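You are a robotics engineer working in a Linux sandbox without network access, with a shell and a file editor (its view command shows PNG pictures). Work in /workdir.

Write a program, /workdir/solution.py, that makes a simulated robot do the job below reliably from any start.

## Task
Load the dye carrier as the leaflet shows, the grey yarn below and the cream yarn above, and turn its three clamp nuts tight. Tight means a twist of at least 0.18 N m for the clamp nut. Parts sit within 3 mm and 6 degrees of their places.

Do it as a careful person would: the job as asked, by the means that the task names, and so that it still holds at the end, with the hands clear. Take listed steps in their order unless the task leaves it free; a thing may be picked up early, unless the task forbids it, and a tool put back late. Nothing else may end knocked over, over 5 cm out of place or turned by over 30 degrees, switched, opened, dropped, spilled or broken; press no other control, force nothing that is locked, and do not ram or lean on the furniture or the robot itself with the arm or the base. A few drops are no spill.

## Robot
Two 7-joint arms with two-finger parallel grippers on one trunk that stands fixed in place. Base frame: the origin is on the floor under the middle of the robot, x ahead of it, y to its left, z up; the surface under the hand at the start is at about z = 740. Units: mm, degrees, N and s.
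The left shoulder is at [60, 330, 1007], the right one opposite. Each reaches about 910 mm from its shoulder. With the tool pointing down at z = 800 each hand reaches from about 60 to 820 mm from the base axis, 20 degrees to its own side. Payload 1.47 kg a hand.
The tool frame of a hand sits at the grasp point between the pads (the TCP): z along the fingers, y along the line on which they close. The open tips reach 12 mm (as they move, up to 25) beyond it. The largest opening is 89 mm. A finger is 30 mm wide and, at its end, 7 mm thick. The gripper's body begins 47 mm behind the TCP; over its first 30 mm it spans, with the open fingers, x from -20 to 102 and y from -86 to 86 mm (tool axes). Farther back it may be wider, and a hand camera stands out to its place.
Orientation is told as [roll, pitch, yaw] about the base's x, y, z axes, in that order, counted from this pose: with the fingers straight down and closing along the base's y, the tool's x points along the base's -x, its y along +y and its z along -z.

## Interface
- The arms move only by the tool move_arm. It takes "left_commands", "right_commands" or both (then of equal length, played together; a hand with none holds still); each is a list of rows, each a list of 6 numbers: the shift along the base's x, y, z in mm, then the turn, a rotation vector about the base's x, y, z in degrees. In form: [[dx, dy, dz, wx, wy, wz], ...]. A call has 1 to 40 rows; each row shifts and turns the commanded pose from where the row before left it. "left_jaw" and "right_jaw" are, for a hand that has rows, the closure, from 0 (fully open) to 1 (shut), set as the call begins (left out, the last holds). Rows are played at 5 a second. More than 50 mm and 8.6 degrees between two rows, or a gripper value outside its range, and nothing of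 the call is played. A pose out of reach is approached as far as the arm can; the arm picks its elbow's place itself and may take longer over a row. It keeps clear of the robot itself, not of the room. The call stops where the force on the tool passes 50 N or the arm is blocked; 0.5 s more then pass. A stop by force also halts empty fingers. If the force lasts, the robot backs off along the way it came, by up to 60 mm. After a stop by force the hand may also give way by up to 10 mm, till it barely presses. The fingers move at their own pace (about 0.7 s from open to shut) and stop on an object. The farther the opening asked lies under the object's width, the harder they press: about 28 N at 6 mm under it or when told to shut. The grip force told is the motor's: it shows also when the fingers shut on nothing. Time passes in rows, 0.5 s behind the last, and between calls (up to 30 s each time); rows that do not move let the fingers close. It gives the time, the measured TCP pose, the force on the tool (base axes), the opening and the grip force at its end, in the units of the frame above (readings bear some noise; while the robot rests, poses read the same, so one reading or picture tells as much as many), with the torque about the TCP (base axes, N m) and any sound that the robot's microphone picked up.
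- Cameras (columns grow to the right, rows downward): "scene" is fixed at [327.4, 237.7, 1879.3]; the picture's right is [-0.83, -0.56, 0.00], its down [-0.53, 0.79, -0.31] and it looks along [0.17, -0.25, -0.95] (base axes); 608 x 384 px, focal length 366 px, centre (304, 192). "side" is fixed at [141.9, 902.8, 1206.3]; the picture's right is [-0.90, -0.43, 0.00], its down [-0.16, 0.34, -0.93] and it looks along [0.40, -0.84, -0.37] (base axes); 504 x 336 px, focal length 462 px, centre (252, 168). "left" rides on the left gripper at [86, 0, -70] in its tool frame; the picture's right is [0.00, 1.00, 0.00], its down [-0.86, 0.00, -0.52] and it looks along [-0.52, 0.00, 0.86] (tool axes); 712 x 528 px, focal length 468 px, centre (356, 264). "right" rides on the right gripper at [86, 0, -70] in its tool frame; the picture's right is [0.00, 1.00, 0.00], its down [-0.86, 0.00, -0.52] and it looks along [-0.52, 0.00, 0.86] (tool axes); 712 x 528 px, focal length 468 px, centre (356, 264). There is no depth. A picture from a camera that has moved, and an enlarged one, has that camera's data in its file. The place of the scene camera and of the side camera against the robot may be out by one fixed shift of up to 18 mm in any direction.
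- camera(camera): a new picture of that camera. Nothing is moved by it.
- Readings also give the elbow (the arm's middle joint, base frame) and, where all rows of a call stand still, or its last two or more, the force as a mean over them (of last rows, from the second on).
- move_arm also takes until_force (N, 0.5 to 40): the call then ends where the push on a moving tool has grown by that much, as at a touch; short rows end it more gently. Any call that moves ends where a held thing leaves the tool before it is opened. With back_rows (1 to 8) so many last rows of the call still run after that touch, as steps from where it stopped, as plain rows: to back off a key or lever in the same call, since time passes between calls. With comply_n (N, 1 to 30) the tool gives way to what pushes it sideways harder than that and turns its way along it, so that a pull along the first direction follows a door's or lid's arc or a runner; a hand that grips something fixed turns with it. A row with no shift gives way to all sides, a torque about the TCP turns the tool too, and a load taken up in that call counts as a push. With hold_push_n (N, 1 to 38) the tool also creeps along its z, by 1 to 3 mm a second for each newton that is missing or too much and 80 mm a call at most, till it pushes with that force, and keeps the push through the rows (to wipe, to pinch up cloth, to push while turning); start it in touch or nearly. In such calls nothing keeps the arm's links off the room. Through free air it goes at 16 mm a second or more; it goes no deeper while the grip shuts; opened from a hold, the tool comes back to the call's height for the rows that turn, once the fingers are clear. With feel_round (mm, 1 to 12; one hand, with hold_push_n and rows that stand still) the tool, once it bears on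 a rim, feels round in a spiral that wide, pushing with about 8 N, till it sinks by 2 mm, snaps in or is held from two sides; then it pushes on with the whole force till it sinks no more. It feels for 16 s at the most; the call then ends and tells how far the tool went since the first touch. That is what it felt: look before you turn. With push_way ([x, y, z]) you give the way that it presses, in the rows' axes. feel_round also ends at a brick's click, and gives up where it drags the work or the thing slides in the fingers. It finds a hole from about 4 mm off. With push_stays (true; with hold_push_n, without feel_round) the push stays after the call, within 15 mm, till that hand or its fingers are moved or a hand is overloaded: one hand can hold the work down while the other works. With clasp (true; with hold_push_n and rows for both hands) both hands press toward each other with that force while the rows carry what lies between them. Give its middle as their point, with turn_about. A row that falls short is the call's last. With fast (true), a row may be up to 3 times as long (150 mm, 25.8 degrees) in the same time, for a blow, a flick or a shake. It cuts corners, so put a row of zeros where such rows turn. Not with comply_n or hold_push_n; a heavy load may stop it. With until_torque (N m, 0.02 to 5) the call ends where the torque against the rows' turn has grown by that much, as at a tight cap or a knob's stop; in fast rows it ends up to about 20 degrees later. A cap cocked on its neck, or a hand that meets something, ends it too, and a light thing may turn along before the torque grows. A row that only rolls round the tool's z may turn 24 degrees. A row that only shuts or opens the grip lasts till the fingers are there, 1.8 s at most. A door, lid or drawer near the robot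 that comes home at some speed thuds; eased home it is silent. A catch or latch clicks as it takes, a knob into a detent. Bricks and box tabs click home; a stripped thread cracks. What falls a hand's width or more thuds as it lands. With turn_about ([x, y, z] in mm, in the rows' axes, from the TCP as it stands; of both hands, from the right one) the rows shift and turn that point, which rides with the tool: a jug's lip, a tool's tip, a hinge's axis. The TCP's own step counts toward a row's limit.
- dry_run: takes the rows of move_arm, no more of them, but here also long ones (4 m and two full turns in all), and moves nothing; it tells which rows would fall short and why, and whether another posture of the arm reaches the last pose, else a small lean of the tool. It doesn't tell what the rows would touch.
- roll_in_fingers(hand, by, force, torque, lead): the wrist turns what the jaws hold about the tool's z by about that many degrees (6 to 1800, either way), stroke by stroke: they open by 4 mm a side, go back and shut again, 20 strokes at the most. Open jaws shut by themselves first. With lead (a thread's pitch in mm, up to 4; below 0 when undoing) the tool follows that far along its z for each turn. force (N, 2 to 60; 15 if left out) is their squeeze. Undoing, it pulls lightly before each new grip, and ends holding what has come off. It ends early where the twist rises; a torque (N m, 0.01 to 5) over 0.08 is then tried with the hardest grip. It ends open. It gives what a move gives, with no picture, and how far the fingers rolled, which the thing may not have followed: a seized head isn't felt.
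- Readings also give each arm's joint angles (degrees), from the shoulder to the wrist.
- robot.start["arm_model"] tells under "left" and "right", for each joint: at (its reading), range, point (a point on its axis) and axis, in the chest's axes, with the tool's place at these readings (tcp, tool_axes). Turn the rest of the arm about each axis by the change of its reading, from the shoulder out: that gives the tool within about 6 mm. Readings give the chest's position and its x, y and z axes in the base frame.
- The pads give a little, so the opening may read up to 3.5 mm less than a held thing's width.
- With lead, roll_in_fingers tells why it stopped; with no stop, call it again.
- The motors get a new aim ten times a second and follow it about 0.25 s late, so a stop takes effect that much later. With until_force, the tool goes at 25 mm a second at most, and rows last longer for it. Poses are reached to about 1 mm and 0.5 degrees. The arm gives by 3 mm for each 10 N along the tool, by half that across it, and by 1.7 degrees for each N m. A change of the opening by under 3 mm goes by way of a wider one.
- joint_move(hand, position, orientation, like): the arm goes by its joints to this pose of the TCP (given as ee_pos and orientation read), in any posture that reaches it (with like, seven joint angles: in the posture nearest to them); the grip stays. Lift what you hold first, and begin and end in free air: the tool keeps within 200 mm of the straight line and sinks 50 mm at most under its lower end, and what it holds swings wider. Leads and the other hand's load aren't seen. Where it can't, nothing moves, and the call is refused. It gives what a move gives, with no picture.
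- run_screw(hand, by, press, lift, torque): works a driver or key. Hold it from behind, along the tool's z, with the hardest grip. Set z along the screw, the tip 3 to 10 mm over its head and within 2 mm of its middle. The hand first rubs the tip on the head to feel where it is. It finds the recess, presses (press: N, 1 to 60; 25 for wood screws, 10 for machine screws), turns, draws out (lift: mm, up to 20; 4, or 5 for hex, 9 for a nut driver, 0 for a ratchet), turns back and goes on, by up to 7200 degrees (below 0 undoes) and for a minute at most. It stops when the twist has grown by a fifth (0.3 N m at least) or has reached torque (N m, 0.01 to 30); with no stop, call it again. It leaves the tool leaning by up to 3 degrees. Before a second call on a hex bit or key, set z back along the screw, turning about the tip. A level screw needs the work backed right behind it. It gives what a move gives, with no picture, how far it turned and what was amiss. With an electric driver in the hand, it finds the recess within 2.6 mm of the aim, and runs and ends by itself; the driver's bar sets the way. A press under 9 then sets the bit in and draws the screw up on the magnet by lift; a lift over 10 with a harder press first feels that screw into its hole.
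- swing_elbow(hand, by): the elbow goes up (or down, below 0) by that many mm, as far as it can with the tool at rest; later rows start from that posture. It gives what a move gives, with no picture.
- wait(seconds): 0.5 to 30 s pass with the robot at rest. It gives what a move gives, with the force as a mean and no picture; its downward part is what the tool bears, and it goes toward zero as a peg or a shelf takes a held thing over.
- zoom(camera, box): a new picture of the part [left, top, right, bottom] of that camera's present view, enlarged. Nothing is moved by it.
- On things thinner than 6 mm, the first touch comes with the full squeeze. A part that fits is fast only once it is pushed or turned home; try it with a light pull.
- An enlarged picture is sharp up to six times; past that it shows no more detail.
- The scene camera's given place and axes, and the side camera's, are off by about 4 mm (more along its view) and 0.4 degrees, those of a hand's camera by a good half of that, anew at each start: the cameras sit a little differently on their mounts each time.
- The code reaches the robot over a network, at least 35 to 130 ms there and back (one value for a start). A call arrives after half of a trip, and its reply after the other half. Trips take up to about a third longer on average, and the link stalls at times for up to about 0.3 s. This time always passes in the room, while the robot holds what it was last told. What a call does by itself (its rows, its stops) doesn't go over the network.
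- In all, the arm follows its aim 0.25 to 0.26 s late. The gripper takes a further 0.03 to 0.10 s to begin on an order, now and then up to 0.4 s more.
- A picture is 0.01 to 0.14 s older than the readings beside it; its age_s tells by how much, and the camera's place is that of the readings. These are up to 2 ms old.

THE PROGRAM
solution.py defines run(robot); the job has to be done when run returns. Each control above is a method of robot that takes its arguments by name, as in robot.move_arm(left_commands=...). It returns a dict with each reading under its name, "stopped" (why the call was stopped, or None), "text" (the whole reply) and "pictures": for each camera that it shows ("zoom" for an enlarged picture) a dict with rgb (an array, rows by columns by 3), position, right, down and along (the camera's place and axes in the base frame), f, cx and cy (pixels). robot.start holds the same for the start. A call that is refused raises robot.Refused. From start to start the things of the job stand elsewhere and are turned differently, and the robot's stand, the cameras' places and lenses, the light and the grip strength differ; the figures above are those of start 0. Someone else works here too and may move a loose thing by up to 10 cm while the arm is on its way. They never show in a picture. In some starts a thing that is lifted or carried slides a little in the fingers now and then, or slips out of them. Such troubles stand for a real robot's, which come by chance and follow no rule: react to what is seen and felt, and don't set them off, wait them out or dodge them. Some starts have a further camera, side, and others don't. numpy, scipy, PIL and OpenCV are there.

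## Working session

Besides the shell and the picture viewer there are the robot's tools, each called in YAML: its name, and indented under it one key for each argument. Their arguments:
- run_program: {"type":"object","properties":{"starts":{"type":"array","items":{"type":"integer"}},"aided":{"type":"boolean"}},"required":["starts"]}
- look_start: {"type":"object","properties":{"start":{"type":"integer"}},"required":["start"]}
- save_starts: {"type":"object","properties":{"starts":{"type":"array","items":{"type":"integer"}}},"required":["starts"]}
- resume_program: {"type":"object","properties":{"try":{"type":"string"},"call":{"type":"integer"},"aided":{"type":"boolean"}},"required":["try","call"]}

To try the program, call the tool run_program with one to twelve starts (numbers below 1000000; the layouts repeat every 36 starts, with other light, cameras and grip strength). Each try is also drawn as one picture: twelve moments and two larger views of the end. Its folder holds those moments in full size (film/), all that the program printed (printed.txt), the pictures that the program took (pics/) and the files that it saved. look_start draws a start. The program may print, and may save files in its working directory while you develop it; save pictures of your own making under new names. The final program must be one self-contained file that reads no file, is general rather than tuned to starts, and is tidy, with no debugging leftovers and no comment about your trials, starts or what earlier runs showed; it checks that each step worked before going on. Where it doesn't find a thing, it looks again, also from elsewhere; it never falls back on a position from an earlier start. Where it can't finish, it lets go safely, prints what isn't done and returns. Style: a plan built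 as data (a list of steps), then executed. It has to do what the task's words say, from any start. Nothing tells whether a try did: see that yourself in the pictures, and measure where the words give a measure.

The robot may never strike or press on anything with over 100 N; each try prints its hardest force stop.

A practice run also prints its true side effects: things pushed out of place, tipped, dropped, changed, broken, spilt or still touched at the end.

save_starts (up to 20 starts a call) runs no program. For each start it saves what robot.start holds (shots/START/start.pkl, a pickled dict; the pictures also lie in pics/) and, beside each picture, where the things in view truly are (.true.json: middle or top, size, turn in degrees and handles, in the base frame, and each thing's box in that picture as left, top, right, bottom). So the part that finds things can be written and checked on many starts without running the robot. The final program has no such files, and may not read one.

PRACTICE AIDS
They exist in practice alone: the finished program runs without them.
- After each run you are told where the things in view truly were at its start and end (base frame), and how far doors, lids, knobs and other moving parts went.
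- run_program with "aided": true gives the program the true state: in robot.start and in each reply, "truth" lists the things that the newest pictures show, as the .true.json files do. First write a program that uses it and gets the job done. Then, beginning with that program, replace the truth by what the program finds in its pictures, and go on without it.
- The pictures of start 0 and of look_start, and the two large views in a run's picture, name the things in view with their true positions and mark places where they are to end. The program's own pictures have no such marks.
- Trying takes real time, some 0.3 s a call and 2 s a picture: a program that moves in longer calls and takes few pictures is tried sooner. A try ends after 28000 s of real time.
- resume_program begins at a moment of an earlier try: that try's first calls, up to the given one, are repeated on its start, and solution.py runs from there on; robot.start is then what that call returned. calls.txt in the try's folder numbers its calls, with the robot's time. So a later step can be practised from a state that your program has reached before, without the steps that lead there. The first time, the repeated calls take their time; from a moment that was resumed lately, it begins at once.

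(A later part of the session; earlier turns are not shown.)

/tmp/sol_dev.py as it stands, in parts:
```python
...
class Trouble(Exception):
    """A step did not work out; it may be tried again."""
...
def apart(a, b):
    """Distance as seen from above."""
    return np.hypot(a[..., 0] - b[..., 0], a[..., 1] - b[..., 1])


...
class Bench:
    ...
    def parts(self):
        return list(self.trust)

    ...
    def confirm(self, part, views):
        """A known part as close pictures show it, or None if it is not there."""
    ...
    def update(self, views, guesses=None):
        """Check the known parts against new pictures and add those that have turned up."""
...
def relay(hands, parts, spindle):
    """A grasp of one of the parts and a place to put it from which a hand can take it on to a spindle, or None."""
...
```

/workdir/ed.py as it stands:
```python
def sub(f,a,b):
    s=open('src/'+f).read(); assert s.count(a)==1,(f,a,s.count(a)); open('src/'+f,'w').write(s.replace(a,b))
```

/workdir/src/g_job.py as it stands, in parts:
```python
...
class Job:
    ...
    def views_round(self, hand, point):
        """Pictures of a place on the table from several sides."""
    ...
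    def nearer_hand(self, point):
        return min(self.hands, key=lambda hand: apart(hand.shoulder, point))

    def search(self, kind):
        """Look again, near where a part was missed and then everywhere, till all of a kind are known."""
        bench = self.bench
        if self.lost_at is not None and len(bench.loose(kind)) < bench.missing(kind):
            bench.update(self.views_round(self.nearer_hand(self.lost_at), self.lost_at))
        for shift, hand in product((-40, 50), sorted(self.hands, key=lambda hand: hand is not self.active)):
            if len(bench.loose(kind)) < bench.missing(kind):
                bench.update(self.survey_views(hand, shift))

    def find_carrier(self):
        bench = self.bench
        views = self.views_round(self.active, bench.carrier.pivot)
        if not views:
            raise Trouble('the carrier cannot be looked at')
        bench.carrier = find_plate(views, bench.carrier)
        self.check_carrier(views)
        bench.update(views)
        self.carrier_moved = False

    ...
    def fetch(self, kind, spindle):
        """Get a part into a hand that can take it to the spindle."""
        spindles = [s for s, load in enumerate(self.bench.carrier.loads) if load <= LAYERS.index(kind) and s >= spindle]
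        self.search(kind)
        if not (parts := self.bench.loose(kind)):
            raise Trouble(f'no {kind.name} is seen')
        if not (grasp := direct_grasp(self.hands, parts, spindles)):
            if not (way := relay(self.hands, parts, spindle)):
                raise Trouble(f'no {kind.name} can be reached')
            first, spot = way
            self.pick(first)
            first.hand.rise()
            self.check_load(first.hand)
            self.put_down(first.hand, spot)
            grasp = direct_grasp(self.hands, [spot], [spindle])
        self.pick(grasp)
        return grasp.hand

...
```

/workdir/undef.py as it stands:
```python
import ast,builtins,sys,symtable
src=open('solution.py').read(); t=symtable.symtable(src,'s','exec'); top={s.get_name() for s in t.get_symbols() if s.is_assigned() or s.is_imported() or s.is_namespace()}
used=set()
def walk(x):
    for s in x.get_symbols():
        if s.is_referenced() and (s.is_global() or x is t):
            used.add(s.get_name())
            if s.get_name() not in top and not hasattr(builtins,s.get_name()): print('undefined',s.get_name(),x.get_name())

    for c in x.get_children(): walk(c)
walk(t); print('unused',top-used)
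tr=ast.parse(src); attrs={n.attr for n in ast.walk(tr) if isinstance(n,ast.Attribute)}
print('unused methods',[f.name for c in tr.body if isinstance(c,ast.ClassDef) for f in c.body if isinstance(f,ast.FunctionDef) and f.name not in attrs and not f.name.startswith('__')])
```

```bash
cd /workdir && python3 - <<'E'
from ed import sub
sub('g_job.py','''        bench = self.bench
        views = self.views_round(self.active, bench.carrier.pivot)
''','''        bench = self.bench
        hand = self.active if self.active.held else self.nearer_hand(bench.carrier.pivot)
        views = self.views_round(hand, bench.carrier.pivot)
''')
sub('g_job.py','''            if not (way := relay(self.hands, parts, spindle)):
                raise Trouble(f'no {kind.name} can be reached')
''','''            if not (way := relay(self.hands, parts, spindle)):
                self.review(parts[self.troubles % len(parts)])
                raise Trouble(f'no {kind.name} can be reached')
''')
sub('g_job.py','''    def find_carrier(self):
''','''    def review(self, part):
        """Look afresh at a part and at what stands round it."""
        bench = self.bench
        if views := self.views_round(self.nearer_hand(part.top), part.top):
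            bench.trust = {other: min(trust, 0.55) if apart(other.top, part.top) < 90 else trust
                           for other, trust in bench.trust.items()}
            for other in [other for other in bench.parts if apart(other.top, part.top) < 90]:
                bench.confirm(other, views)
            bench.update(views)

    def find_carrier(self):
''')
sub('g_job.py','''            bench.trust = {other: min(trust, 0.55) if apart(other.top, part.top) < 90 else trust
                           for other, trust in bench.trust.items()}
''','')
E
./build.sh x_log.py && python3 undef.py
```

```text
unused {'_JOB'}
unused methods []
```

run_program:
  starts: [35,60,61,62,63,64,65,66,67,68,69,70]

```text
start 35: the program ran to its end; ended at 1375 s after 680 calls; force stops 0; side effects: none; picture: runs/021_start35/film.png
truly, at the start (base frame, mm): dye carrier middle [625.0, -29.0, 809.0], turned -90.0 degrees; grey yarn package middle [661.0, 367.0, 770.0], turned 3.0 degrees; grey yarn package middle [553.0, 372.0, 770.0], turned 129.0 degrees; grey yarn package middle [499.0, 270.0, 770.0], turned -43.0 degrees; cream yarn package middle [796.0, 220.0, 761.0], turned 44.0 degrees; cream yarn package middle [492.0, 131.0, 761.0], turned -87.0 degrees; cream yarn package middle [722.0, 103.0, 761.0], turned 161.0 degrees; steel seat middle [535.0, -32.0, 746.0], turned 51.0 degrees; red spacer middle [429.0, -420.0, 744.0], turned 77.0 degrees; steel seat middle [789.0, -185.0, 746.0], turned -163.0 degrees; red spacer middle [561.0, -481.0, 751.0], turned -19.0 degrees; steel seat middle [491.0, -139.0, 746.0], turned -111.0 degrees; red spacer middle [724.0, -488.0, 750.0], turned 47.0 degrees; clamp nut middle [735.0, -96.0,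 750.0], turned -63.0 degrees; clamp nut middle [473.0, 52.0, 750.0], turned -175.0 degrees; clamp nut middle [624.0, -249.0, 759.0], turned 91.0 degrees
truly, at the end (base frame, mm): dye carrier middle [625.0, -28.0, 809.0], turned -90.0 degrees; grey yarn package middle [626.0, -113.0, 798.0], turned -41.0 degrees; grey yarn package middle [626.0, 56.0, 798.0], turned 101.0 degrees; grey yarn package middle [625.0, -28.0, 798.0], turned -105.0 degrees; cream yarn package middle [626.0, -28.0, 849.0], turned 27.0 degrees; cream yarn package middle [626.0, -113.0, 849.0], turned -120.0 degrees; cream yarn package middle [625.0, 56.0, 849.0], turned 156.0 degrees; steel seat middle [625.0, 57.0, 770.0], turned 163.0 degrees; red spacer middle [626.0, -28.0, 823.0], turned 119.0 degrees; steel seat middle [625.0, -113.0, 770.0], turned -165.0 degrees; red spacer middle [625.0, -113.0, 823.0], turned 59.0 degrees; steel seat middle [626.0, -28.0, 770.0], turned -110.0 degrees; red spacer middle [626.0, 57.0, 823.0], turned 167.0 degrees; clamp nut middle [625.0, -28.0, 880.0], turned 95.0 degrees; clamp nut middle [625.0, 57.0, 880.0], turned 30.0 degrees; clamp nut middle [625.0, -113.0, 880.0], turned -82.0 degrees
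Done.

start 60: the program ran to its end; ended at 1483 s after 783 calls; force stops 0; side effects: none; picture: runs/021_start60/film.png
truly, at the start (base frame, mm): dye carrier middle [629.0, 91.0, 809.0], turned -17.0 degrees; grey yarn package middle [840.0, 367.0, 761.0], turned 172.0 degrees; grey yarn package middle [719.0, 414.0, 770.0], turned -127.0 degrees; grey yarn package middle [582.0, 441.0, 770.0], turned 165.0 degrees; cream yarn package middle [590.0, 239.0, 768.0], turned 76.0 degrees; cream yarn package middle [828.0, 199.0, 761.0], turned -20.0 degrees; cream yarn package middle [490.0, 321.0, 770.0], turned 21.0 degrees; steel seat middle [827.0, -25.0, 746.0], turned 23.0 degrees; red spacer middle [606.0, -45.0, 744.0], turned 163.0 degrees; steel seat middle [538.0, -396.0, 755.0], turned 123.0 degrees; red spacer middle [737.0, -51.0, 744.0], turned -115.0 degrees; steel seat middle [749.0, -188.0, 755.0], turned 47.0 degrees; red spacer middle [565.0, -187.0, 753.0], turned 54.0 degrees; clamp nut middle [529.0, -62.0, 750.0], turned -179.0 degrees; clamp nut middle [600.0, -261.0, 759.0], turned -52.0 degrees; clamp nut middle [552.0, -474.0, 750.0], turned -46.0 degrees
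truly, at the end (base frame, mm): dye carrier middle [627.0, 89.0, 809.0], turned -18.0 degrees; grey yarn package middle [707.0, 63.0, 798.0], turned 170.0 degrees; grey yarn package middle [546.0, 116.0, 798.0], turned -169.0 degrees; grey yarn package middle [628.0, 89.0, 798.0], turned 122.0 degrees; cream yarn package middle [546.0, 115.0, 849.0], turned 9.0 degrees; cream yarn package middle [707.0, 62.0, 849.0], turned -25.0 degrees; cream yarn package middle [627.0, 89.0, 849.0], turned -10.0 degrees; steel seat middle [708.0, 62.0, 770.0], turned 59.0 degrees; red spacer middle [708.0, 63.0, 823.0], turned -180.0 degrees; steel seat middle [627.0, 89.0, 770.0], turned -141.0 degrees; red spacer middle [627.0, 89.0, 823.0], turned -108.0 degrees; steel seat middle [546.0, 116.0, 770.0], turned 87.0 degrees; red spacer middle [547.0, 115.0, 823.0], turned 88.0 degrees; clamp nut middle [708.0, 63.0, 880.0], turned -34.0 degrees; clamp nut middle [547.0, 116.0, 880.0], turned 172.0 degrees; clamp nut middle [627.0, 89.0, 880.0], turned 155.0 degrees
Done.

start 61: the program ran to its end; ended at 1403 s after 734 calls; force stops 0; side effects: none; picture: runs/021_start61/film.png
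truly, at the start (base frame, mm): dye carrier middle [593.0, 110.0, 809.0], turned -90.0 degrees; grey yarn package middle [535.0, 462.0, 770.0], turned -178.0 degrees; grey yarn package middle [745.0, 519.0, 770.0], turned -170.0 degrees; grey yarn package middle [618.0, 569.0, 761.0], turned -38.0 degrees; cream yarn package middle [481.0, 235.0, 761.0], turned 19.0 degrees; cream yarn package middle [781.0, 164.0, 761.0], turned 138.0 degrees; cream yarn package middle [514.0, 341.0, 770.0], turned 179.0 degrees; steel seat middle [817.0, 4.0, 746.0], turned -129.0 degrees; red spacer middle [591.0, -410.0, 744.0], turned 71.0 degrees; steel seat middle [716.0, -221.0, 755.0], turned 148.0 degrees; red spacer middle [502.0, -72.0, 744.0], turned 22.0 degrees; steel seat middle [800.0, -161.0, 751.0], turned -28.0 degrees; red spacer middle [498.0, -360.0, 750.0], turned -90.0 degrees; clamp nut middle [471.0, -172.0, 750.0], turned 168.0 degrees; clamp nut middle [668.0, -63.0, 750.0], turned -153.0 degrees; clamp nut middle [771.0, -285.0, 759.0], turned -5.0 degrees
truly, at the end (base frame, mm): dye carrier middle [592.0, 110.0, 809.0], turned -91.0 degrees; grey yarn package middle [591.0, 110.0, 798.0], turned 149.0 degrees; grey yarn package middle [591.0, 25.0, 798.0], turned 147.0 degrees; grey yarn package middle [592.0, 195.0, 798.0], turned -78.0 degrees; cream yarn package middle [593.0, 110.0, 849.0], turned -7.0 degrees; cream yarn package middle [591.0, 25.0, 849.0], turned 119.0 degrees; cream yarn package middle [592.0, 195.0, 849.0], turned 164.0 degrees; steel seat middle [592.0, 195.0, 770.0], turned -87.0 degrees; red spacer middle [591.0, 110.0, 823.0], turned 126.0 degrees; steel seat middle [591.0, 25.0, 770.0], turned 171.0 degrees; red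 spacer middle [592.0, 195.0, 823.0], turned 56.0 degrees; steel seat middle [592.0, 110.0, 770.0], turned -21.0 degrees; red spacer middle [591.0, 25.0, 823.0], turned -85.0 degrees; clamp nut middle [593.0, 195.0, 880.0], turned 14.0 degrees; clamp nut middle [592.0, 110.0, 880.0], turned 19.0 degrees; clamp nut middle [591.0, 25.0, 880.0], turned -138.0 degrees
Trouble with "put a steel seat on spindle 2": the steel seat has slid in the fingers
Trouble with "put a steel seat on spindle 3": the fingers did not close on the steel seat
Done.

start 62: the program ran to its end; ended at 1534 s after 810 calls; force stops 0; side effects: none; picture: runs/021_start62/film.png
truly, at the start (base frame, mm): dye carrier middle [496.0, 10.0, 809.0], turned 166.0 degrees; grey yarn package middle [472.0, 208.0, 761.0], turned -48.0 degrees; grey yarn package middle [450.0, 418.0, 770.0], turned 165.0 degrees; grey yarn package middle [668.0, 470.0, 768.0], turned 172.0 degrees; cream yarn package middle [706.0, 72.0, 761.0], turned 173.0 degrees; cream yarn package middle [728.0, 351.0, 761.0], turned 175.0 degrees; cream yarn package middle [686.0, 185.0, 761.0], turned 47.0 degrees; steel seat middle [391.0, -338.0, 754.0], turned -151.0 degrees; red spacer middle [481.0, -459.0, 744.0], turned 106.0 degrees; steel seat middle [834.0, -352.0, 746.0], turned -123.0 degrees; red spacer middle [517.0, -106.0, 744.0], turned -179.0 degrees; steel seat middle [517.0, -267.0, 755.0], turned 92.0 degrees; red spacer middle [605.0, -154.0, 753.0], turned 64.0 degrees; clamp nut middle [426.0, -124.0, 750.0], turned 121.0 degrees; clamp nut middle [667.0, -249.0, 759.0], turned 36.0 degrees; clamp nut middle [590.0, -243.0, 759.0], turned -155.0 degrees
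truly, at the end (base frame, mm): dye carrier middle [496.0, 10.0, 809.0], turned 166.0 degrees; grey yarn package middle [414.0, 31.0, 798.0], turned -52.0 degrees; grey yarn package middle [496.0, 11.0, 798.0], turned 122.0 degrees; grey yarn package middle [579.0, -9.0, 798.0], turned 132.0 degrees; cream yarn package middle [496.0, 11.0, 849.0], turned 166.0 degrees; cream yarn package middle [414.0, 31.0, 849.0], turned 102.0 degrees; cream yarn package middle [579.0, -10.0, 849.0], turned 44.0 degrees; steel seat middle [414.0, 31.0, 770.0], turned -100.0 degrees; red spacer middle [414.0, 31.0, 823.0], turned -175.0 degrees; steel seat middle [497.0, 10.0, 770.0], turned -63.0 degrees; red spacer middle [496.0, 10.0, 823.0], turned -150.0 degrees; steel seat middle [579.0, -10.0, 770.0], turned 101.0 degrees; red spacer middle [579.0, -10.0, 823.0], turned 79.0 degrees; clamp nut middle [496.0, 10.0, 880.0], turned -41.0 degrees; clamp nut middle [579.0, -10.0, 880.0], turned -106.0 degrees; clamp nut middle [414.0, 30.0, 880.0], turned 111.0 degrees
Trouble with "put a steel seat on spindle 2": the right hand was stopped: stopped in row 4 (right hand): the held thing left the tool; t
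Trouble with "put a cream yarn package on spindle 1": the left hand was stopped: stopped in row 20 (left hand): the held thing left the tool; th
Trouble with "put a clamp nut on spindle 3": the right hand was stopped: stopped in row 5 (right hand): the held thing left the tool; t
Done.

start 63: the program ran to its end; ended at 1559 s after 770 calls; force stops 0; side effects: none; picture: runs/021_start63/film.png
truly, at the start (base frame, mm): dye carrier middle [572.0, 106.0, 809.0], turned 85.0 degrees; grey yarn package middle [598.0, 463.0, 770.0], turned -168.0 degrees; grey yarn package middle [445.0, 447.0, 770.0], turned 15.0 degrees; grey yarn package middle [758.0, 341.0, 761.0], turned -55.0 degrees; cream yarn package middle [403.0, 131.0, 761.0], turned -109.0 degrees; cream yarn package middle [610.0, 351.0, 770.0], turned -175.0 degrees; cream yarn package middle [701.0, 166.0, 761.0], turned 70.0 degrees; steel seat middle [722.0, -51.0, 746.0], turned 76.0 degrees; red spacer middle [819.0, -275.0, 744.0], turned 85.0 degrees; steel seat middle [571.0, -368.0, 755.0], turned 153.0 degrees; red spacer middle [539.0, -460.0, 744.0], turned -43.0 degrees; steel seat middle [477.0, 41.0, 746.0], turned 144.0 degrees; red spacer middle [465.0, -44.0, 744.0], turned 156.0 degrees; clamp nut middle [756.0, -362.0, 750.0], turned -48.0 degrees; clamp nut middle [575.0, -90.0, 750.0], turned 115.0 degrees; clamp nut middle [394.0, -335.0, 756.0], turned 98.0 degrees
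truly, at the end (base frame, mm): dye carrier middle [572.0, 106.0, 809.0], turned 85.0 degrees; grey yarn package middle [563.0, 21.0, 798.0], turned 150.0 degrees; grey yarn package middle [579.0, 191.0, 798.0], turned -11.0 degrees; grey yarn package middle [572.0, 106.0, 798.0], turned -84.0 degrees; cream yarn package middle [579.0, 191.0, 849.0], turned -89.0 degrees; cream yarn package middle [564.0, 22.0, 849.0], turned 155.0 degrees; cream yarn package middle [571.0, 106.0, 849.0], turned 64.0 degrees; steel seat middle [571.0, 106.0, 770.0], turned 96.0 degrees; red spacer middle [579.0, 191.0, 823.0], turned 129.0 degrees; steel seat middle [564.0, 22.0, 770.0], turned 178.0 degrees; red spacer middle [571.0, 106.0, 823.0], turned 37.0 degrees; steel seat middle [579.0, 191.0, 770.0], turned 129.0 degrees; red spacer middle [564.0, 21.0, 823.0], turned 163.0 degrees; clamp nut middle [572.0, 106.0, 880.0], turned -144.0 degrees; clamp nut middle [579.0, 191.0, 880.0], turned -29.0 degrees; clamp nut middle [564.0, 21.0, 880.0], turned 73.0 degrees
Trouble with "put a steel seat on spindle 3": the fingers did not close on the steel seat
Trouble with "put a clamp nut on spindle 2": the right hand was stopped: stopped in row 6 (right hand): the held thing left the tool; t
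Done.

start 64: the program ran to its end; ended at 1574 s after 859 calls; force stops 0; side effects: none; picture: runs/021_start64/film.png
truly, at the start (base frame, mm): dye carrier middle [678.0, 195.0, 809.0], turned -1.0 degrees; grey yarn package middle [694.0, 451.0, 770.0], turned -24.0 degrees; grey yarn package middle [500.0, 253.0, 761.0], turned -168.0 degrees; grey yarn package middle [570.0, 511.0, 770.0], turned -16.0 degrees; cream yarn package middle [496.0, 364.0, 766.0], turned 135.0 degrees; cream yarn package middle [825.0, 418.0, 767.0], turned 134.0 degrees; cream yarn package middle [624.0, 100.0, 761.0], turned -15.0 degrees; steel seat middle [596.0, -60.0, 746.0], turned 50.0 degrees; red spacer middle [544.0, 19.0, 744.0], turned 108.0 degrees; steel seat middle [602.0, -241.0, 755.0], turned -15.0 degrees; red spacer middle [786.0, 43.0, 744.0], turned -98.0 degrees; steel seat middle [487.0, -198.0, 751.0], turned 2.0 degrees; red spacer middle [668.0, 2.0, 744.0], turned 82.0 degrees; clamp nut middle [891.0, -195.0, 750.0], turned 104.0 degrees; clamp nut middle [560.0, -331.0, 759.0], turned -25.0 degrees; clamp nut middle [712.0, -375.0, 759.0], turned -98.0 degrees
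truly, at the end (base frame, mm): dye carrier middle [678.0, 195.0, 809.0], turned -1.0 degrees; grey yarn package middle [592.0, 198.0, 798.0], turned -35.0 degrees; grey yarn package middle [677.0, 196.0, 798.0], turned -179.0 degrees; grey yarn package middle [763.0, 193.0, 798.0], turned -57.0 degrees; cream yarn package middle [592.0, 197.0, 849.0], turned 120.0 degrees; cream yarn package middle [763.0, 194.0, 849.0], turned 105.0 degrees; cream yarn package middle [678.0, 196.0, 849.0], turned 30.0 degrees; steel seat middle [593.0, 197.0, 770.0], turned 69.0 degrees; red spacer middle [593.0, 197.0, 823.0], turned 128.0 degrees; steel seat middle [762.0, 193.0, 770.0], turned 107.0 degrees; red spacer middle [762.0, 193.0, 823.0], turned -90.0 degrees; steel seat middle [678.0, 195.0, 770.0], turned 87.0 degrees; red spacer middle [678.0, 196.0, 823.0], turned 90.0 degrees; clamp nut middle [678.0, 195.0, 880.0], turned -129.0 degrees; clamp nut middle [763.0, 194.0, 880.0], turned 173.0 degrees; clamp nut middle [593.0, 197.0, 880.0], turned 53.0 degrees
Trouble with "put a grey yarn package on spindle 1": the left hand was stopped: stopped in row 11 (left hand): the held thing left the tool; th
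Trouble with "put a clamp nut on spindle 1": the left hand was stopped: stopped in row 6 (left hand): the held thing left the tool; the
Done.

start 65: the program ran to its end; ended at 1307 s after 648 calls; force stops 0; side effects: none; picture: runs/021_start65/film.png
truly, at the start (base frame, mm): dye carrier middle [653.0, -11.0, 809.0], turned -91.0 degrees; grey yarn package middle [726.0, 178.0, 761.0], turned -54.0 degrees; grey yarn package middle [603.0, 252.0, 770.0], turned -68.0 degrees; grey yarn package middle [729.0, 301.0, 770.0], turned -16.0 degrees; cream yarn package middle [787.0, 81.0, 761.0], turned -158.0 degrees; cream yarn package middle [725.0, 430.0, 770.0], turned 64.0 degrees; cream yarn package middle [499.0, 279.0, 770.0], turned 93.0 degrees; steel seat middle [652.0, -251.0, 755.0], turned -142.0 degrees; red spacer middle [531.0, -528.0, 744.0], turned 150.0 degrees; steel seat middle [754.0, -203.0, 753.0], turned 28.0 degrees; red spacer middle [853.0, -161.0, 744.0], turned 112.0 degrees; steel seat middle [616.0, -338.0, 755.0], turned -115.0 degrees; red spacer middle [761.0, -436.0, 753.0], turned -161.0 degrees; clamp nut middle [509.0, -16.0, 750.0], turned -136.0 degrees; clamp nut middle [766.0, -14.0, 750.0], turned -151.0 degrees; clamp nut middle [611.0, -505.0, 750.0], turned -168.0 degrees
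truly, at the end (base frame, mm): dye carrier middle [653.0, -11.0, 809.0], turned -91.0 degrees; grey yarn package middle [652.0, -97.0, 798.0], turned -73.0 degrees; grey yarn package middle [653.0, -11.0, 798.0], turned -115.0 degrees; grey yarn package middle [654.0, 74.0, 798.0], turned -45.0 degrees; cream yarn package middle [651.0, -96.0, 849.0], turned -164.0 degrees; cream yarn package middle [654.0, 73.0, 849.0], turned 22.0 degrees; cream yarn package middle [653.0, -11.0, 849.0], turned 75.0 degrees; steel seat middle [652.0, -97.0, 770.0], turned -134.0 degrees; red spacer middle [652.0, -97.0, 823.0], turned -173.0 degrees; steel seat middle [655.0, 74.0, 770.0], turned 16.0 degrees; red spacer middle [654.0, 73.0, 823.0], turned 132.0 degrees; steel seat middle [653.0, -12.0, 770.0], turned -75.0 degrees; red spacer middle [653.0, -11.0, 823.0], turned -119.0 degrees; clamp nut middle [654.0, 74.0, 880.0], turned 73.0 degrees; clamp nut middle [651.0, -96.0, 880.0], turned -8.0 degrees; clamp nut middle [653.0, -11.0, 880.0], turned 59.0 degrees
Done.

start 66: the program ran to its end; ended at 1383 s after 723 calls; force stops 0; side effects: none; picture: runs/021_start66/film.png
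truly, at the start (base frame, mm): dye carrier middle [557.0, -67.0, 809.0], turned 180.0 degrees; grey yarn package middle [536.0, 204.0, 770.0], turned -19.0 degrees; grey yarn package middle [606.0, 417.0, 761.0], turned -114.0 degrees; grey yarn package middle [632.0, 255.0, 770.0], turned 9.0 degrees; cream yarn package middle [508.0, 296.0, 770.0], turned -54.0 degrees; cream yarn package middle [573.0, 98.0, 761.0], turned -85.0 degrees; cream yarn package middle [355.0, 97.0, 761.0], turned -73.0 degrees; steel seat middle [683.0, -357.0, 746.0], turned 76.0 degrees; red spacer middle [358.0, -466.0, 753.0], turned -110.0 degrees; steel seat middle [618.0, -322.0, 755.0], turned 89.0 degrees; red spacer middle [523.0, -213.0, 744.0], turned -110.0 degrees; steel seat middle [593.0, -175.0, 746.0], turned 24.0 degrees; red spacer middle [330.0, -290.0, 750.0], turned -26.0 degrees; clamp nut middle [658.0, 34.0, 750.0], turned 127.0 degrees; clamp nut middle [724.0, -444.0, 750.0], turned 147.0 degrees; clamp nut middle [576.0, -401.0, 759.0], turned 1.0 degrees
truly, at the end (base frame, mm): dye carrier middle [556.0, -67.0, 809.0], turned 180.0 degrees; grey yarn package middle [641.0, -67.0, 798.0], turned -37.0 degrees; grey yarn package middle [471.0, -66.0, 798.0], turned -153.0 degrees; grey yarn package middle [556.0, -67.0, 798.0], turned -25.0 degrees; cream yarn package middle [471.0, -66.0, 849.0], turned -100.0 degrees; cream yarn package middle [557.0, -68.0, 849.0], turned -91.0 degrees; cream yarn package middle [641.0, -68.0, 849.0], turned -105.0 degrees; steel seat middle [557.0, -67.0, 770.0], turned 110.0 degrees; red spacer middle [471.0, -67.0, 823.0], turned -55.0 degrees; steel seat middle [642.0, -68.0, 770.0], turned 119.0 degrees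; red spacer middle [557.0, -67.0, 823.0], turned -92.0 degrees; steel seat middle [472.0, -67.0, 770.0], turned 37.0 degrees; red spacer middle [641.0, -68.0, 823.0], turned 41.0 degrees; clamp nut middle [556.0, -67.0, 880.0], turned -29.0 degrees; clamp nut middle [471.0, -67.0, 880.0], turned 31.0 degrees; clamp nut middle [641.0, -68.0, 880.0], turned -126.0 degrees
Trouble with "put a grey yarn package on spindle 2": the left hand was stopped: stopped in row 10 (left hand): the held thing left the tool; th
Trouble with "put a cream yarn package on spindle 1": the cream yarn package has slid in the fingers
Trouble with "put a clamp nut on spindle 3": the clamp nut has slid in the fingers
Done.

start 67: the program ran to its end; ended at 1349 s after 681 calls; force stops 0; side effects: none; picture: runs/021_start67/film.png
truly, at the start (base frame, mm): dye carrier middle [615.0, 40.0, 809.0], turned -90.0 degrees; grey yarn package middle [442.0, 204.0, 761.0], turned -42.0 degrees; grey yarn package middle [597.0, 536.0, 761.0], turned -80.0 degrees; grey yarn package middle [554.0, 317.0, 770.0], turned -120.0 degrees; cream yarn package middle [734.0, 159.0, 761.0], turned -178.0 degrees; cream yarn package middle [508.0, 421.0, 770.0], turned 37.0 degrees; cream yarn package middle [523.0, 146.0, 761.0], turned 177.0 degrees; steel seat middle [490.0, 78.0, 746.0], turned 71.0 degrees; red spacer middle [579.0, -154.0, 750.0], turned 26.0 degrees; steel seat middle [497.0, -11.0, 746.0], turned -58.0 degrees; red spacer middle [650.0, -360.0, 753.0], turned -175.0 degrees; steel seat middle [758.0, -210.0, 746.0], turned 57.0 degrees; red spacer middle [731.0, -44.0, 744.0], turned -74.0 degrees; clamp nut middle [611.0, -476.0, 750.0], turned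 161.0 degrees; clamp nut middle [666.0, -213.0, 759.0], turned -59.0 degrees; clamp nut middle [802.0, -306.0, 750.0], turned 71.0 degrees
truly, at the end (base frame, mm): dye carrier middle [615.0, 40.0, 809.0], turned -90.0 degrees; grey yarn package middle [614.0, -44.0, 798.0], turned -73.0 degrees; grey yarn package middle [614.0, 41.0, 798.0], turned -136.0 degrees; grey yarn package middle [614.0, 126.0, 798.0], turned -136.0 degrees; cream yarn package middle [614.0, 41.0, 849.0], turned 165.0 degrees; cream yarn package middle [614.0, -44.0, 849.0], turned -35.0 degrees; cream yarn package middle [614.0, 126.0, 849.0], turned 177.0 degrees; steel seat middle [614.0, 40.0, 770.0], turned 54.0 degrees; red spacer middle [614.0, 125.0, 823.0], turned 70.0 degrees; steel seat middle [615.0, 125.0, 770.0], turned -22.0 degrees; red spacer middle [614.0, 41.0, 823.0], turned -144.0 degrees; steel seat middle [614.0, -44.0, 770.0], turned 70.0 degrees; red spacer middle [615.0, -45.0, 823.0], turned -70.0 degrees; clamp nut middle [615.0, -45.0, 880.0], turned 58.0 degrees; clamp nut middle [615.0, 40.0, 880.0], turned 158.0 degrees; clamp nut middle [614.0, 125.0, 880.0], turned -127.0 degrees
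Done.

start 68: the program ran to its end; ended at 1401 s after 686 calls; force stops 0; side effects: none; picture: runs/021_start68/film.png
truly, at the start (base frame, mm): dye carrier middle [509.0, -59.0, 809.0], turned -87.0 degrees; grey yarn package middle [547.0, 405.0, 767.0], turned -105.0 degrees; grey yarn package middle [624.0, 77.0, 761.0], turned 79.0 degrees; grey yarn package middle [405.0, 353.0, 770.0], turned -108.0 degrees; cream yarn package middle [530.0, 123.0, 761.0], turned 22.0 degrees; cream yarn package middle [400.0, 103.0, 761.0], turned 117.0 degrees; cream yarn package middle [357.0, 194.0, 770.0], turned -158.0 degrees; steel seat middle [390.0, -150.0, 746.0], turned -90.0 degrees; red spacer middle [383.0, -26.0, 744.0], turned 140.0 degrees; steel seat middle [448.0, -385.0, 755.0], turned -173.0 degrees; red spacer middle [583.0, -539.0, 744.0], turned 35.0 degrees; steel seat middle [609.0, -188.0, 746.0], turned -139.0 degrees; red spacer middle [371.0, -445.0, 753.0], turned -45.0 degrees; clamp nut middle [493.0, -272.0, 759.0], turned -157.0 degrees; clamp nut middle [607.0, -97.0, 750.0], turned -177.0 degrees; clamp nut middle [428.0, -597.0, 750.0], turned -135.0 degrees
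truly, at the end (base frame, mm): dye carrier middle [509.0, -59.0, 809.0], turned -87.0 degrees; grey yarn package middle [508.0, -59.0, 798.0], turned -160.0 degrees; grey yarn package middle [513.0, -144.0, 798.0], turned 59.0 degrees; grey yarn package middle [505.0, 26.0, 798.0], turned -137.0 degrees; cream yarn package middle [505.0, 25.0, 849.0], turned 6.0 degrees; cream yarn package middle [509.0, -59.0, 849.0], turned 99.0 degrees; cream yarn package middle [513.0, -144.0, 849.0], turned -179.0 degrees; steel seat middle [513.0, -144.0, 770.0], turned -82.0 degrees; red spacer middle [513.0, -144.0, 823.0], turned 144.0 degrees; steel seat middle [505.0, 26.0, 770.0], turned -115.0 degrees; red spacer middle [508.0, -59.0, 823.0], turned 89.0 degrees; steel seat middle [509.0, -59.0, 770.0], turned -114.0 degrees; red spacer middle [505.0, 26.0, 823.0], turned 24.0 degrees; clamp nut middle [509.0, -59.0, 880.0], turned 57.0 degrees; clamp nut middle [513.0, -144.0, 880.0], turned -56.0 degrees; clamp nut middle [505.0, 26.0, 880.0], turned 112.0 degrees
Done.

start 69: the program ran to its end; ended at 914 s after 515 calls; force stops 0; side effects: none; picture: runs/021_start69/film.png
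truly, at the start (base frame, mm): dye carrier middle [680.0, 45.0, 809.0], turned 173.0 degrees; grey yarn package middle [795.0, 228.0, 768.0], turned -113.0 degrees; grey yarn package middle [712.0, 234.0, 770.0], turned -175.0 degrees; grey yarn package middle [490.0, 380.0, 767.0], turned 0.0 degrees; cream yarn package middle [766.0, -82.0, 761.0], turned -102.0 degrees; cream yarn package middle [620.0, 303.0, 770.0], turned -169.0 degrees; cream yarn package middle [578.0, -71.0, 761.0], turned -118.0 degrees; steel seat middle [489.0, -58.0, 746.0], turned 168.0 degrees; red spacer middle [512.0, -158.0, 744.0], turned 72.0 degrees; steel seat middle [688.0, -451.0, 755.0], turned -112.0 degrees; red spacer middle [726.0, -271.0, 753.0], turned 90.0 degrees; steel seat middle [532.0, -365.0, 755.0], turned -71.0 degrees; red spacer middle [589.0, -208.0, 744.0], turned -107.0 degrees; clamp nut middle [724.0, -540.0, 750.0], turned 63.0 degrees; clamp nut middle [799.0, -156.0, 750.0], turned 7.0 degrees; clamp nut middle [669.0, -139.0, 750.0], turned 36.0 degrees
truly, at the end (base frame, mm): dye carrier middle [679.0, 45.0, 809.0], turned 173.0 degrees; grey yarn package middle [763.0, 35.0, 798.0], turned -152.0 degrees; grey yarn package middle [594.0, 56.0, 798.0], turned 165.0 degrees; grey yarn package middle [679.0, 45.0, 798.0], turned -30.0 degrees; cream yarn package middle [763.0, 36.0, 849.0], turned -95.0 degrees; cream yarn package middle [594.0, 55.0, 849.0], turned 162.0 degrees; cream yarn package middle [679.0, 46.0, 849.0], turned -142.0 degrees; steel seat middle [679.0, 45.0, 770.0], turned 157.0 degrees; red spacer middle [679.0, 46.0, 823.0], turned 150.0 degrees; steel seat middle [763.0, 35.0, 770.0], turned -76.0 degrees; red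 spacer middle [594.0, 55.0, 823.0], turned 119.0 degrees; steel seat middle [595.0, 55.0, 770.0], turned -49.0 degrees; red spacer middle [763.0, 36.0, 823.0], turned -76.0 degrees; clamp nut middle [724.0, -540.0, 750.0], turned 63.0 degrees; clamp nut middle [799.0, -156.0, 750.0], turned 7.0 degrees; clamp nut middle [764.0, 35.0, 887.0], turned -162.0 degrees
Trouble with "put a grey yarn package on spindle 1": the grey yarn package is not seen on its spindle
Trouble with "turn the nut on spindle 1 tight": the left hand did not get to its place
Trouble with "turn the nut on spindle 1 tight": the left hand did not get to its place
Trouble with "turn the nut on spindle 1 tight": the left hand did not get to its place
Trouble with "turn the nut on spindle 1 tight": the left hand did not get to its place
Trouble with "turn the nut on spindle 1 tight": the left hand did not get to its place
Trouble with "turn the nut on spindle 1 tight": the left hand did not get to its place
Trouble with "turn the nut on spindle 1 tight": the left hand did not get to its place
Trouble with "turn the nut on spindle 1 tight": the left hand did not get to its place
Trouble with "turn the nut on spindle 1 tight": the left hand did not get to its place
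Not done: turn the nut on spindle 1 tight; put a clamp nut on spindle 2; turn the nut on spindle 2 tight; put a clamp nut on spindle 3; turn the nut on spindle 3 tight

start 70: the program ran to its end; ended at 1414 s after 702 calls; force stops 0; side effects: none; picture: runs/021_start70/film.png
truly, at the start (base frame, mm): dye carrier middle [648.0, 18.0, 809.0], turned 69.0 degrees; grey yarn package middle [731.0, 219.0, 766.0], turned 166.0 degrees; grey yarn package middle [492.0, 501.0, 761.0], turned -150.0 degrees; grey yarn package middle [405.0, 60.0, 761.0], turned -175.0 degrees; cream yarn package middle [512.0, 43.0, 761.0], turned -85.0 degrees; cream yarn package middle [643.0, 319.0, 770.0], turned 15.0 degrees; cream yarn package middle [513.0, 214.0, 770.0], turned 4.0 degrees; steel seat middle [531.0, -86.0, 746.0], turned 86.0 degrees; red spacer middle [771.0, -438.0, 744.0], turned -123.0 degrees; steel seat middle [450.0, -180.0, 746.0], turned -122.0 degrees; red spacer middle [700.0, -162.0, 744.0], turned 108.0 degrees; steel seat middle [396.0, -287.0, 755.0], turned -102.0 degrees; red spacer middle [800.0, -291.0, 744.0], turned -56.0 degrees; clamp nut middle [402.0, -11.0, 750.0], turned 4.0 degrees; clamp nut middle [454.0, -83.0, 750.0], turned -82.0 degrees; clamp nut middle [535.0, -265.0, 759.0], turned -154.0 degrees
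truly, at the end (base frame, mm): dye carrier middle [648.0, 18.0, 809.0], turned 69.0 degrees; grey yarn package middle [648.0, 17.0, 798.0], turned 111.0 degrees; grey yarn package middle [678.0, 98.0, 798.0], turned 171.0 degrees; grey yarn package middle [618.0, -61.0, 798.0], turned 166.0 degrees; cream yarn package middle [618.0, -61.0, 849.0], turned -91.0 degrees; cream yarn package middle [648.0, 17.0, 849.0], turned 45.0 degrees; cream yarn package middle [678.0, 98.0, 849.0], turned 0.0 degrees; steel seat middle [649.0, 18.0, 770.0], turned 75.0 degrees; red spacer middle [678.0, 98.0, 823.0], turned -58.0 degrees; steel seat middle [679.0, 97.0, 770.0], turned -79.0 degrees; red spacer middle [618.0, -62.0, 823.0], turned 127.0 degrees; steel seat middle [618.0, -61.0, 770.0], turned -73.0 degrees; red spacer middle [648.0, 18.0, 823.0], turned -25.0 degrees; clamp nut middle [678.0, 97.0, 880.0], turned -135.0 degrees; clamp nut middle [648.0, 18.0, 880.0], turned 131.0 degrees; clamp nut middle [618.0, -62.0, 880.0], turned 54.0 degrees
Done.
```

```bash
cd /workdir && ./tr 021_start69 "TROUBLE" 30 30 2; ./tr 021_start69 "TROUBLE" 12 12 1
```

```text
 423 770.7 settled [0.1 -0.21 -0.04] [-0.02 0.02 -0.04]
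 424 772.0 mv l 3 uf [758.3 33.3 909.8] F [4.3 -2.1 -0.6] T [0.06 0.02 -0.01] yaw -158.8 gap 31.1 26.7 STOP
 425 789.2 mv l 3 ['hold_push_n', 'feel_round', 'push_way'] [757.7 32.6 909.2] F [-9.4 1.5 8.2] T [-0.05 0.02 0.02] yaw -158.7 gap 31.1 27.1 went since the first touch: [-0.5, -0.9, -0.4]
 426 790.1 mv l 1 [] [757.7 32.6 909.2] F [-4.4 1.1 6.3] T [0. 0.08 0.03] yaw -158.7 gap 31.1 26.9 
 427 793.1 mv l 12 ['until_torque'] [762. 40.7 909.] F [-4.6 -0.2 7.8] T [-0.04 0.18 0.] yaw 105.1 gap 31.0 27.5 
 427 793.1 stroke (95.93 False) [760.7 41.5 908.8]
 430 799.0 settled [0.41 -0.27 -0.29] [0.36 -0.11 0.21]
 433 804.9 mv l 14 ['until_torque'] [762. 41. 908.5] F [6.7 -3.9 0.2] T [-0.15 0.18 0.03] yaw 105.1 gap 31.3 26.8 
 433 804.9 stroke (104.25 False) [759.3 41.2 913.9]
 437 811.8 settled [0.41 -0.17 -0.13] [-0.16 -0.29 0.27]
 440 817.4 mv l 14 ['until_torque'] [762.1 41.3 908.1] F [-4. 0.9 0.5] T [0.06 0.12 -0.01] yaw 105.1 gap 31.4 22.2 
 440 817.4 stroke (104.40 False) [760.4 40.1 913.8]
 445 825.0 settled [-0.19 0.13 -0.38] [-0.06 -0.11 -0.15]
 448 830.3 mv l 14 ['until_torque'] [761.5 42. 907.8] F [-0.2 -0.6 2.6] T [-0.03 -0.02 0.] yaw 105.3 gap 31.9 23.9 
 448 830.3 stroke (104.25 False) [759.7 41.2 913.2]
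 451 832.4 on_spindle clamp[763.49 34.98 897.61][-0. -0. 1.]
 451 832.4 tighten 0
 453 838.0 car[678.66 44.83 740.]172.75 [0.76]
 453 838.0 on_spindle clamp[763.72 34.94 896.53][0. 0. 1.]
 454 840.1 mv l 18 uf [706.3 59.1 934.5] F [0.4 0.3 0.7] T [0. -0.02 0.] yaw 179.6 gap 44.8 0.1 
 454 840.1 TROUBLE settle the left hand did not get to its place
 454 840.1 recover 
 458 843.2 tighten 0
 460 846.2 car[679.17 45.26 740.]172.94 [0.76]
 460 846.2 on_spindle clamp[763.99 35.11 896.48][0. 0. 1.]
 461 848.1 mv l 18 uf [706.2 56.7 932.9] F [-1.1 -0.4 -1.] T [0.02 0.02 0.05] yaw -179.9 gap 45.0 0.0 
 461 848.1 TROUBLE settle the left hand did not get to its place
 461 848.1 recover 
 465 851.2 tighten 0
 467 854.2 car[678.85 44.97 740.]172.68 [0.76]
 467 854.2 on_spindle clamp[763.86 35.12 896.59][0. 0. 1.]
 468 856.1 mv l 18 uf [707.9 59.6 933.] F [-0.5 0. -0.6] T [0. -0.02 0.01] yaw -179.9 gap 44.8 0.0 
 468 856.1 TROUBLE settle the left hand did not get to its place
 468 856.1 recover 
 472 859.2 tighten 0
 474 862.2 car[678.56 45.21 740.]172.94 [0.75]
 474 862.2 on_spindle clamp[763.51 35.12 896.77][0. 0. 1.]
 475 864.1 mv l 18 uf [707.1 57.9 933.7] F [0.6 -0.3 -0.3] T [-0.03 0.02 0.02] yaw -179.9 gap 44.3 0.0 
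 475 864.1 TROUBLE settle the left hand did not get to its place
 475 864.1 recover 
 479 867.6 tighten 0
 481 870.7 car[678.51 44.8 740.]172.64 [0.74]
 481 870.7 on_spindle clamp[763.68 35. 896.57]
 174 337.5 held grey [3.56 -0.04 8.92][0.55 0. -0.83] [0.69]
 174 337.5 car[678.93 45.81 740.]173.39 [0.74 0.76]
 179 343.9 settled [0.23 0.1 -0.57] [-0.45 0.05 -0.13]
 179 343.9 slide_down left 0 99.50
 180 345.6 mv l 21 ['until_force', 'comply_n'] [759.6 40.9 921.] F [1.4 -1.1 0.7] T [0.01 -0.05 -0.03] yaw 134.9 gap 53.4 27.2 STOP
 181 355.3 mv l 3 ['hold_push_n', 'feel_round', 'push_way'] [763.1 37.7 897.3] F [-0.8 0.3 0.3] T [-0.05 -0.07 -0.02] yaw 134.8 gap 53.0 25.9 it sank and bears again, or is held from two sides; the comm went since the first touch:
 182 356.1 mv l 1 [] [763.1 37.6 897.3] F [-0.7 -0.6 0.1] T [-0.04 -0.07 -0.02] yaw 134.8 gap 53.0 25.6 
 183 357.4 mv l 15 ['until_force', 'comply_n'] [762.9 38.1 896.1] F [-1. 0.9 -0.5] T [-0.01 -0.03 -0.01] yaw 134.7 gap 52.9 26.1 STOP
 184 358.7 mv l 15 ['until_force', 'comply_n'] [762.3 38.1 894.] F [0.7 -0.2 -1.2] T [-0.03 -0.08 0.02] yaw 134.7 gap 52.9 25.9 STOP
 187 360.9 on_spindle grey [763.37 35.39 823.59][0. 0.01 1.]
 187 360.9 seated False [0.7]
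 187 360.9 TROUBLE load the grey yarn package is not seen on its spindle
 187 360.9 recover 
 189 362.9 mv l 1 [] [762.2 37.4 950.4] F [-0.4 0.1 0.2] T [-0.01 0.01 -0.01] yaw 134.7 gap 76.7 0.0 
 191 364.1 load grey yarn package 0
 191 364.1 spindle_views 0
 195 373.6 car[679.56 45.25 740.]173.21 [0.72 0.62]
 195 373.6 on_spindle grey [763.7 35.56 818.25][0. -0. 1.]
 195 373.6 seated True [0.83 0.76]
 195 373.6 load grey yarn package 1
 195 373.6 search grey yarn package
 195 373.6 pick G(5.2 left grey [488.16 385.05 786.76][-0.06 0.23 0.97] lean 0 f12)
```

```bash
cd /workdir && tail -32 runs/021_start69/calls.txt | cut -c1-220; ls runs/021_start69
```

```text
484 875.0 s move_arm
485 876.3 s move_arm
486 876.4 s camera
487 879.3 s move_arm
488 879.4 s camera
489 881.3 s move_arm
490 882.3 s move_arm
491 883.1 s move_arm
492 884.4 s move_arm
493 884.5 s camera
494 887.4 s move_arm
495 887.5 s camera
496 889.3 s move_arm
497 890.3 s move_arm
498 891.3 s move_arm
499 892.3 s move_arm
500 892.4 s camera
501 895.3 s move_arm
502 895.4 s camera
503 897.3 s move_arm
504 898.3 s move_arm
505 899.1 s move_arm
506 900.4 s move_arm
507 900.5 s camera
508 903.4 s move_arm
509 903.5 s camera
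510 905.2 s move_arm
511 906.2 s move_arm
512 907.1 s move_arm
513 908.4 s move_arm
514 908.5 s camera
515 913.5 s move_arm
calls.txt
film
film.png
log.txt
looks.pkl
pics
printed.txt
solution.py
```

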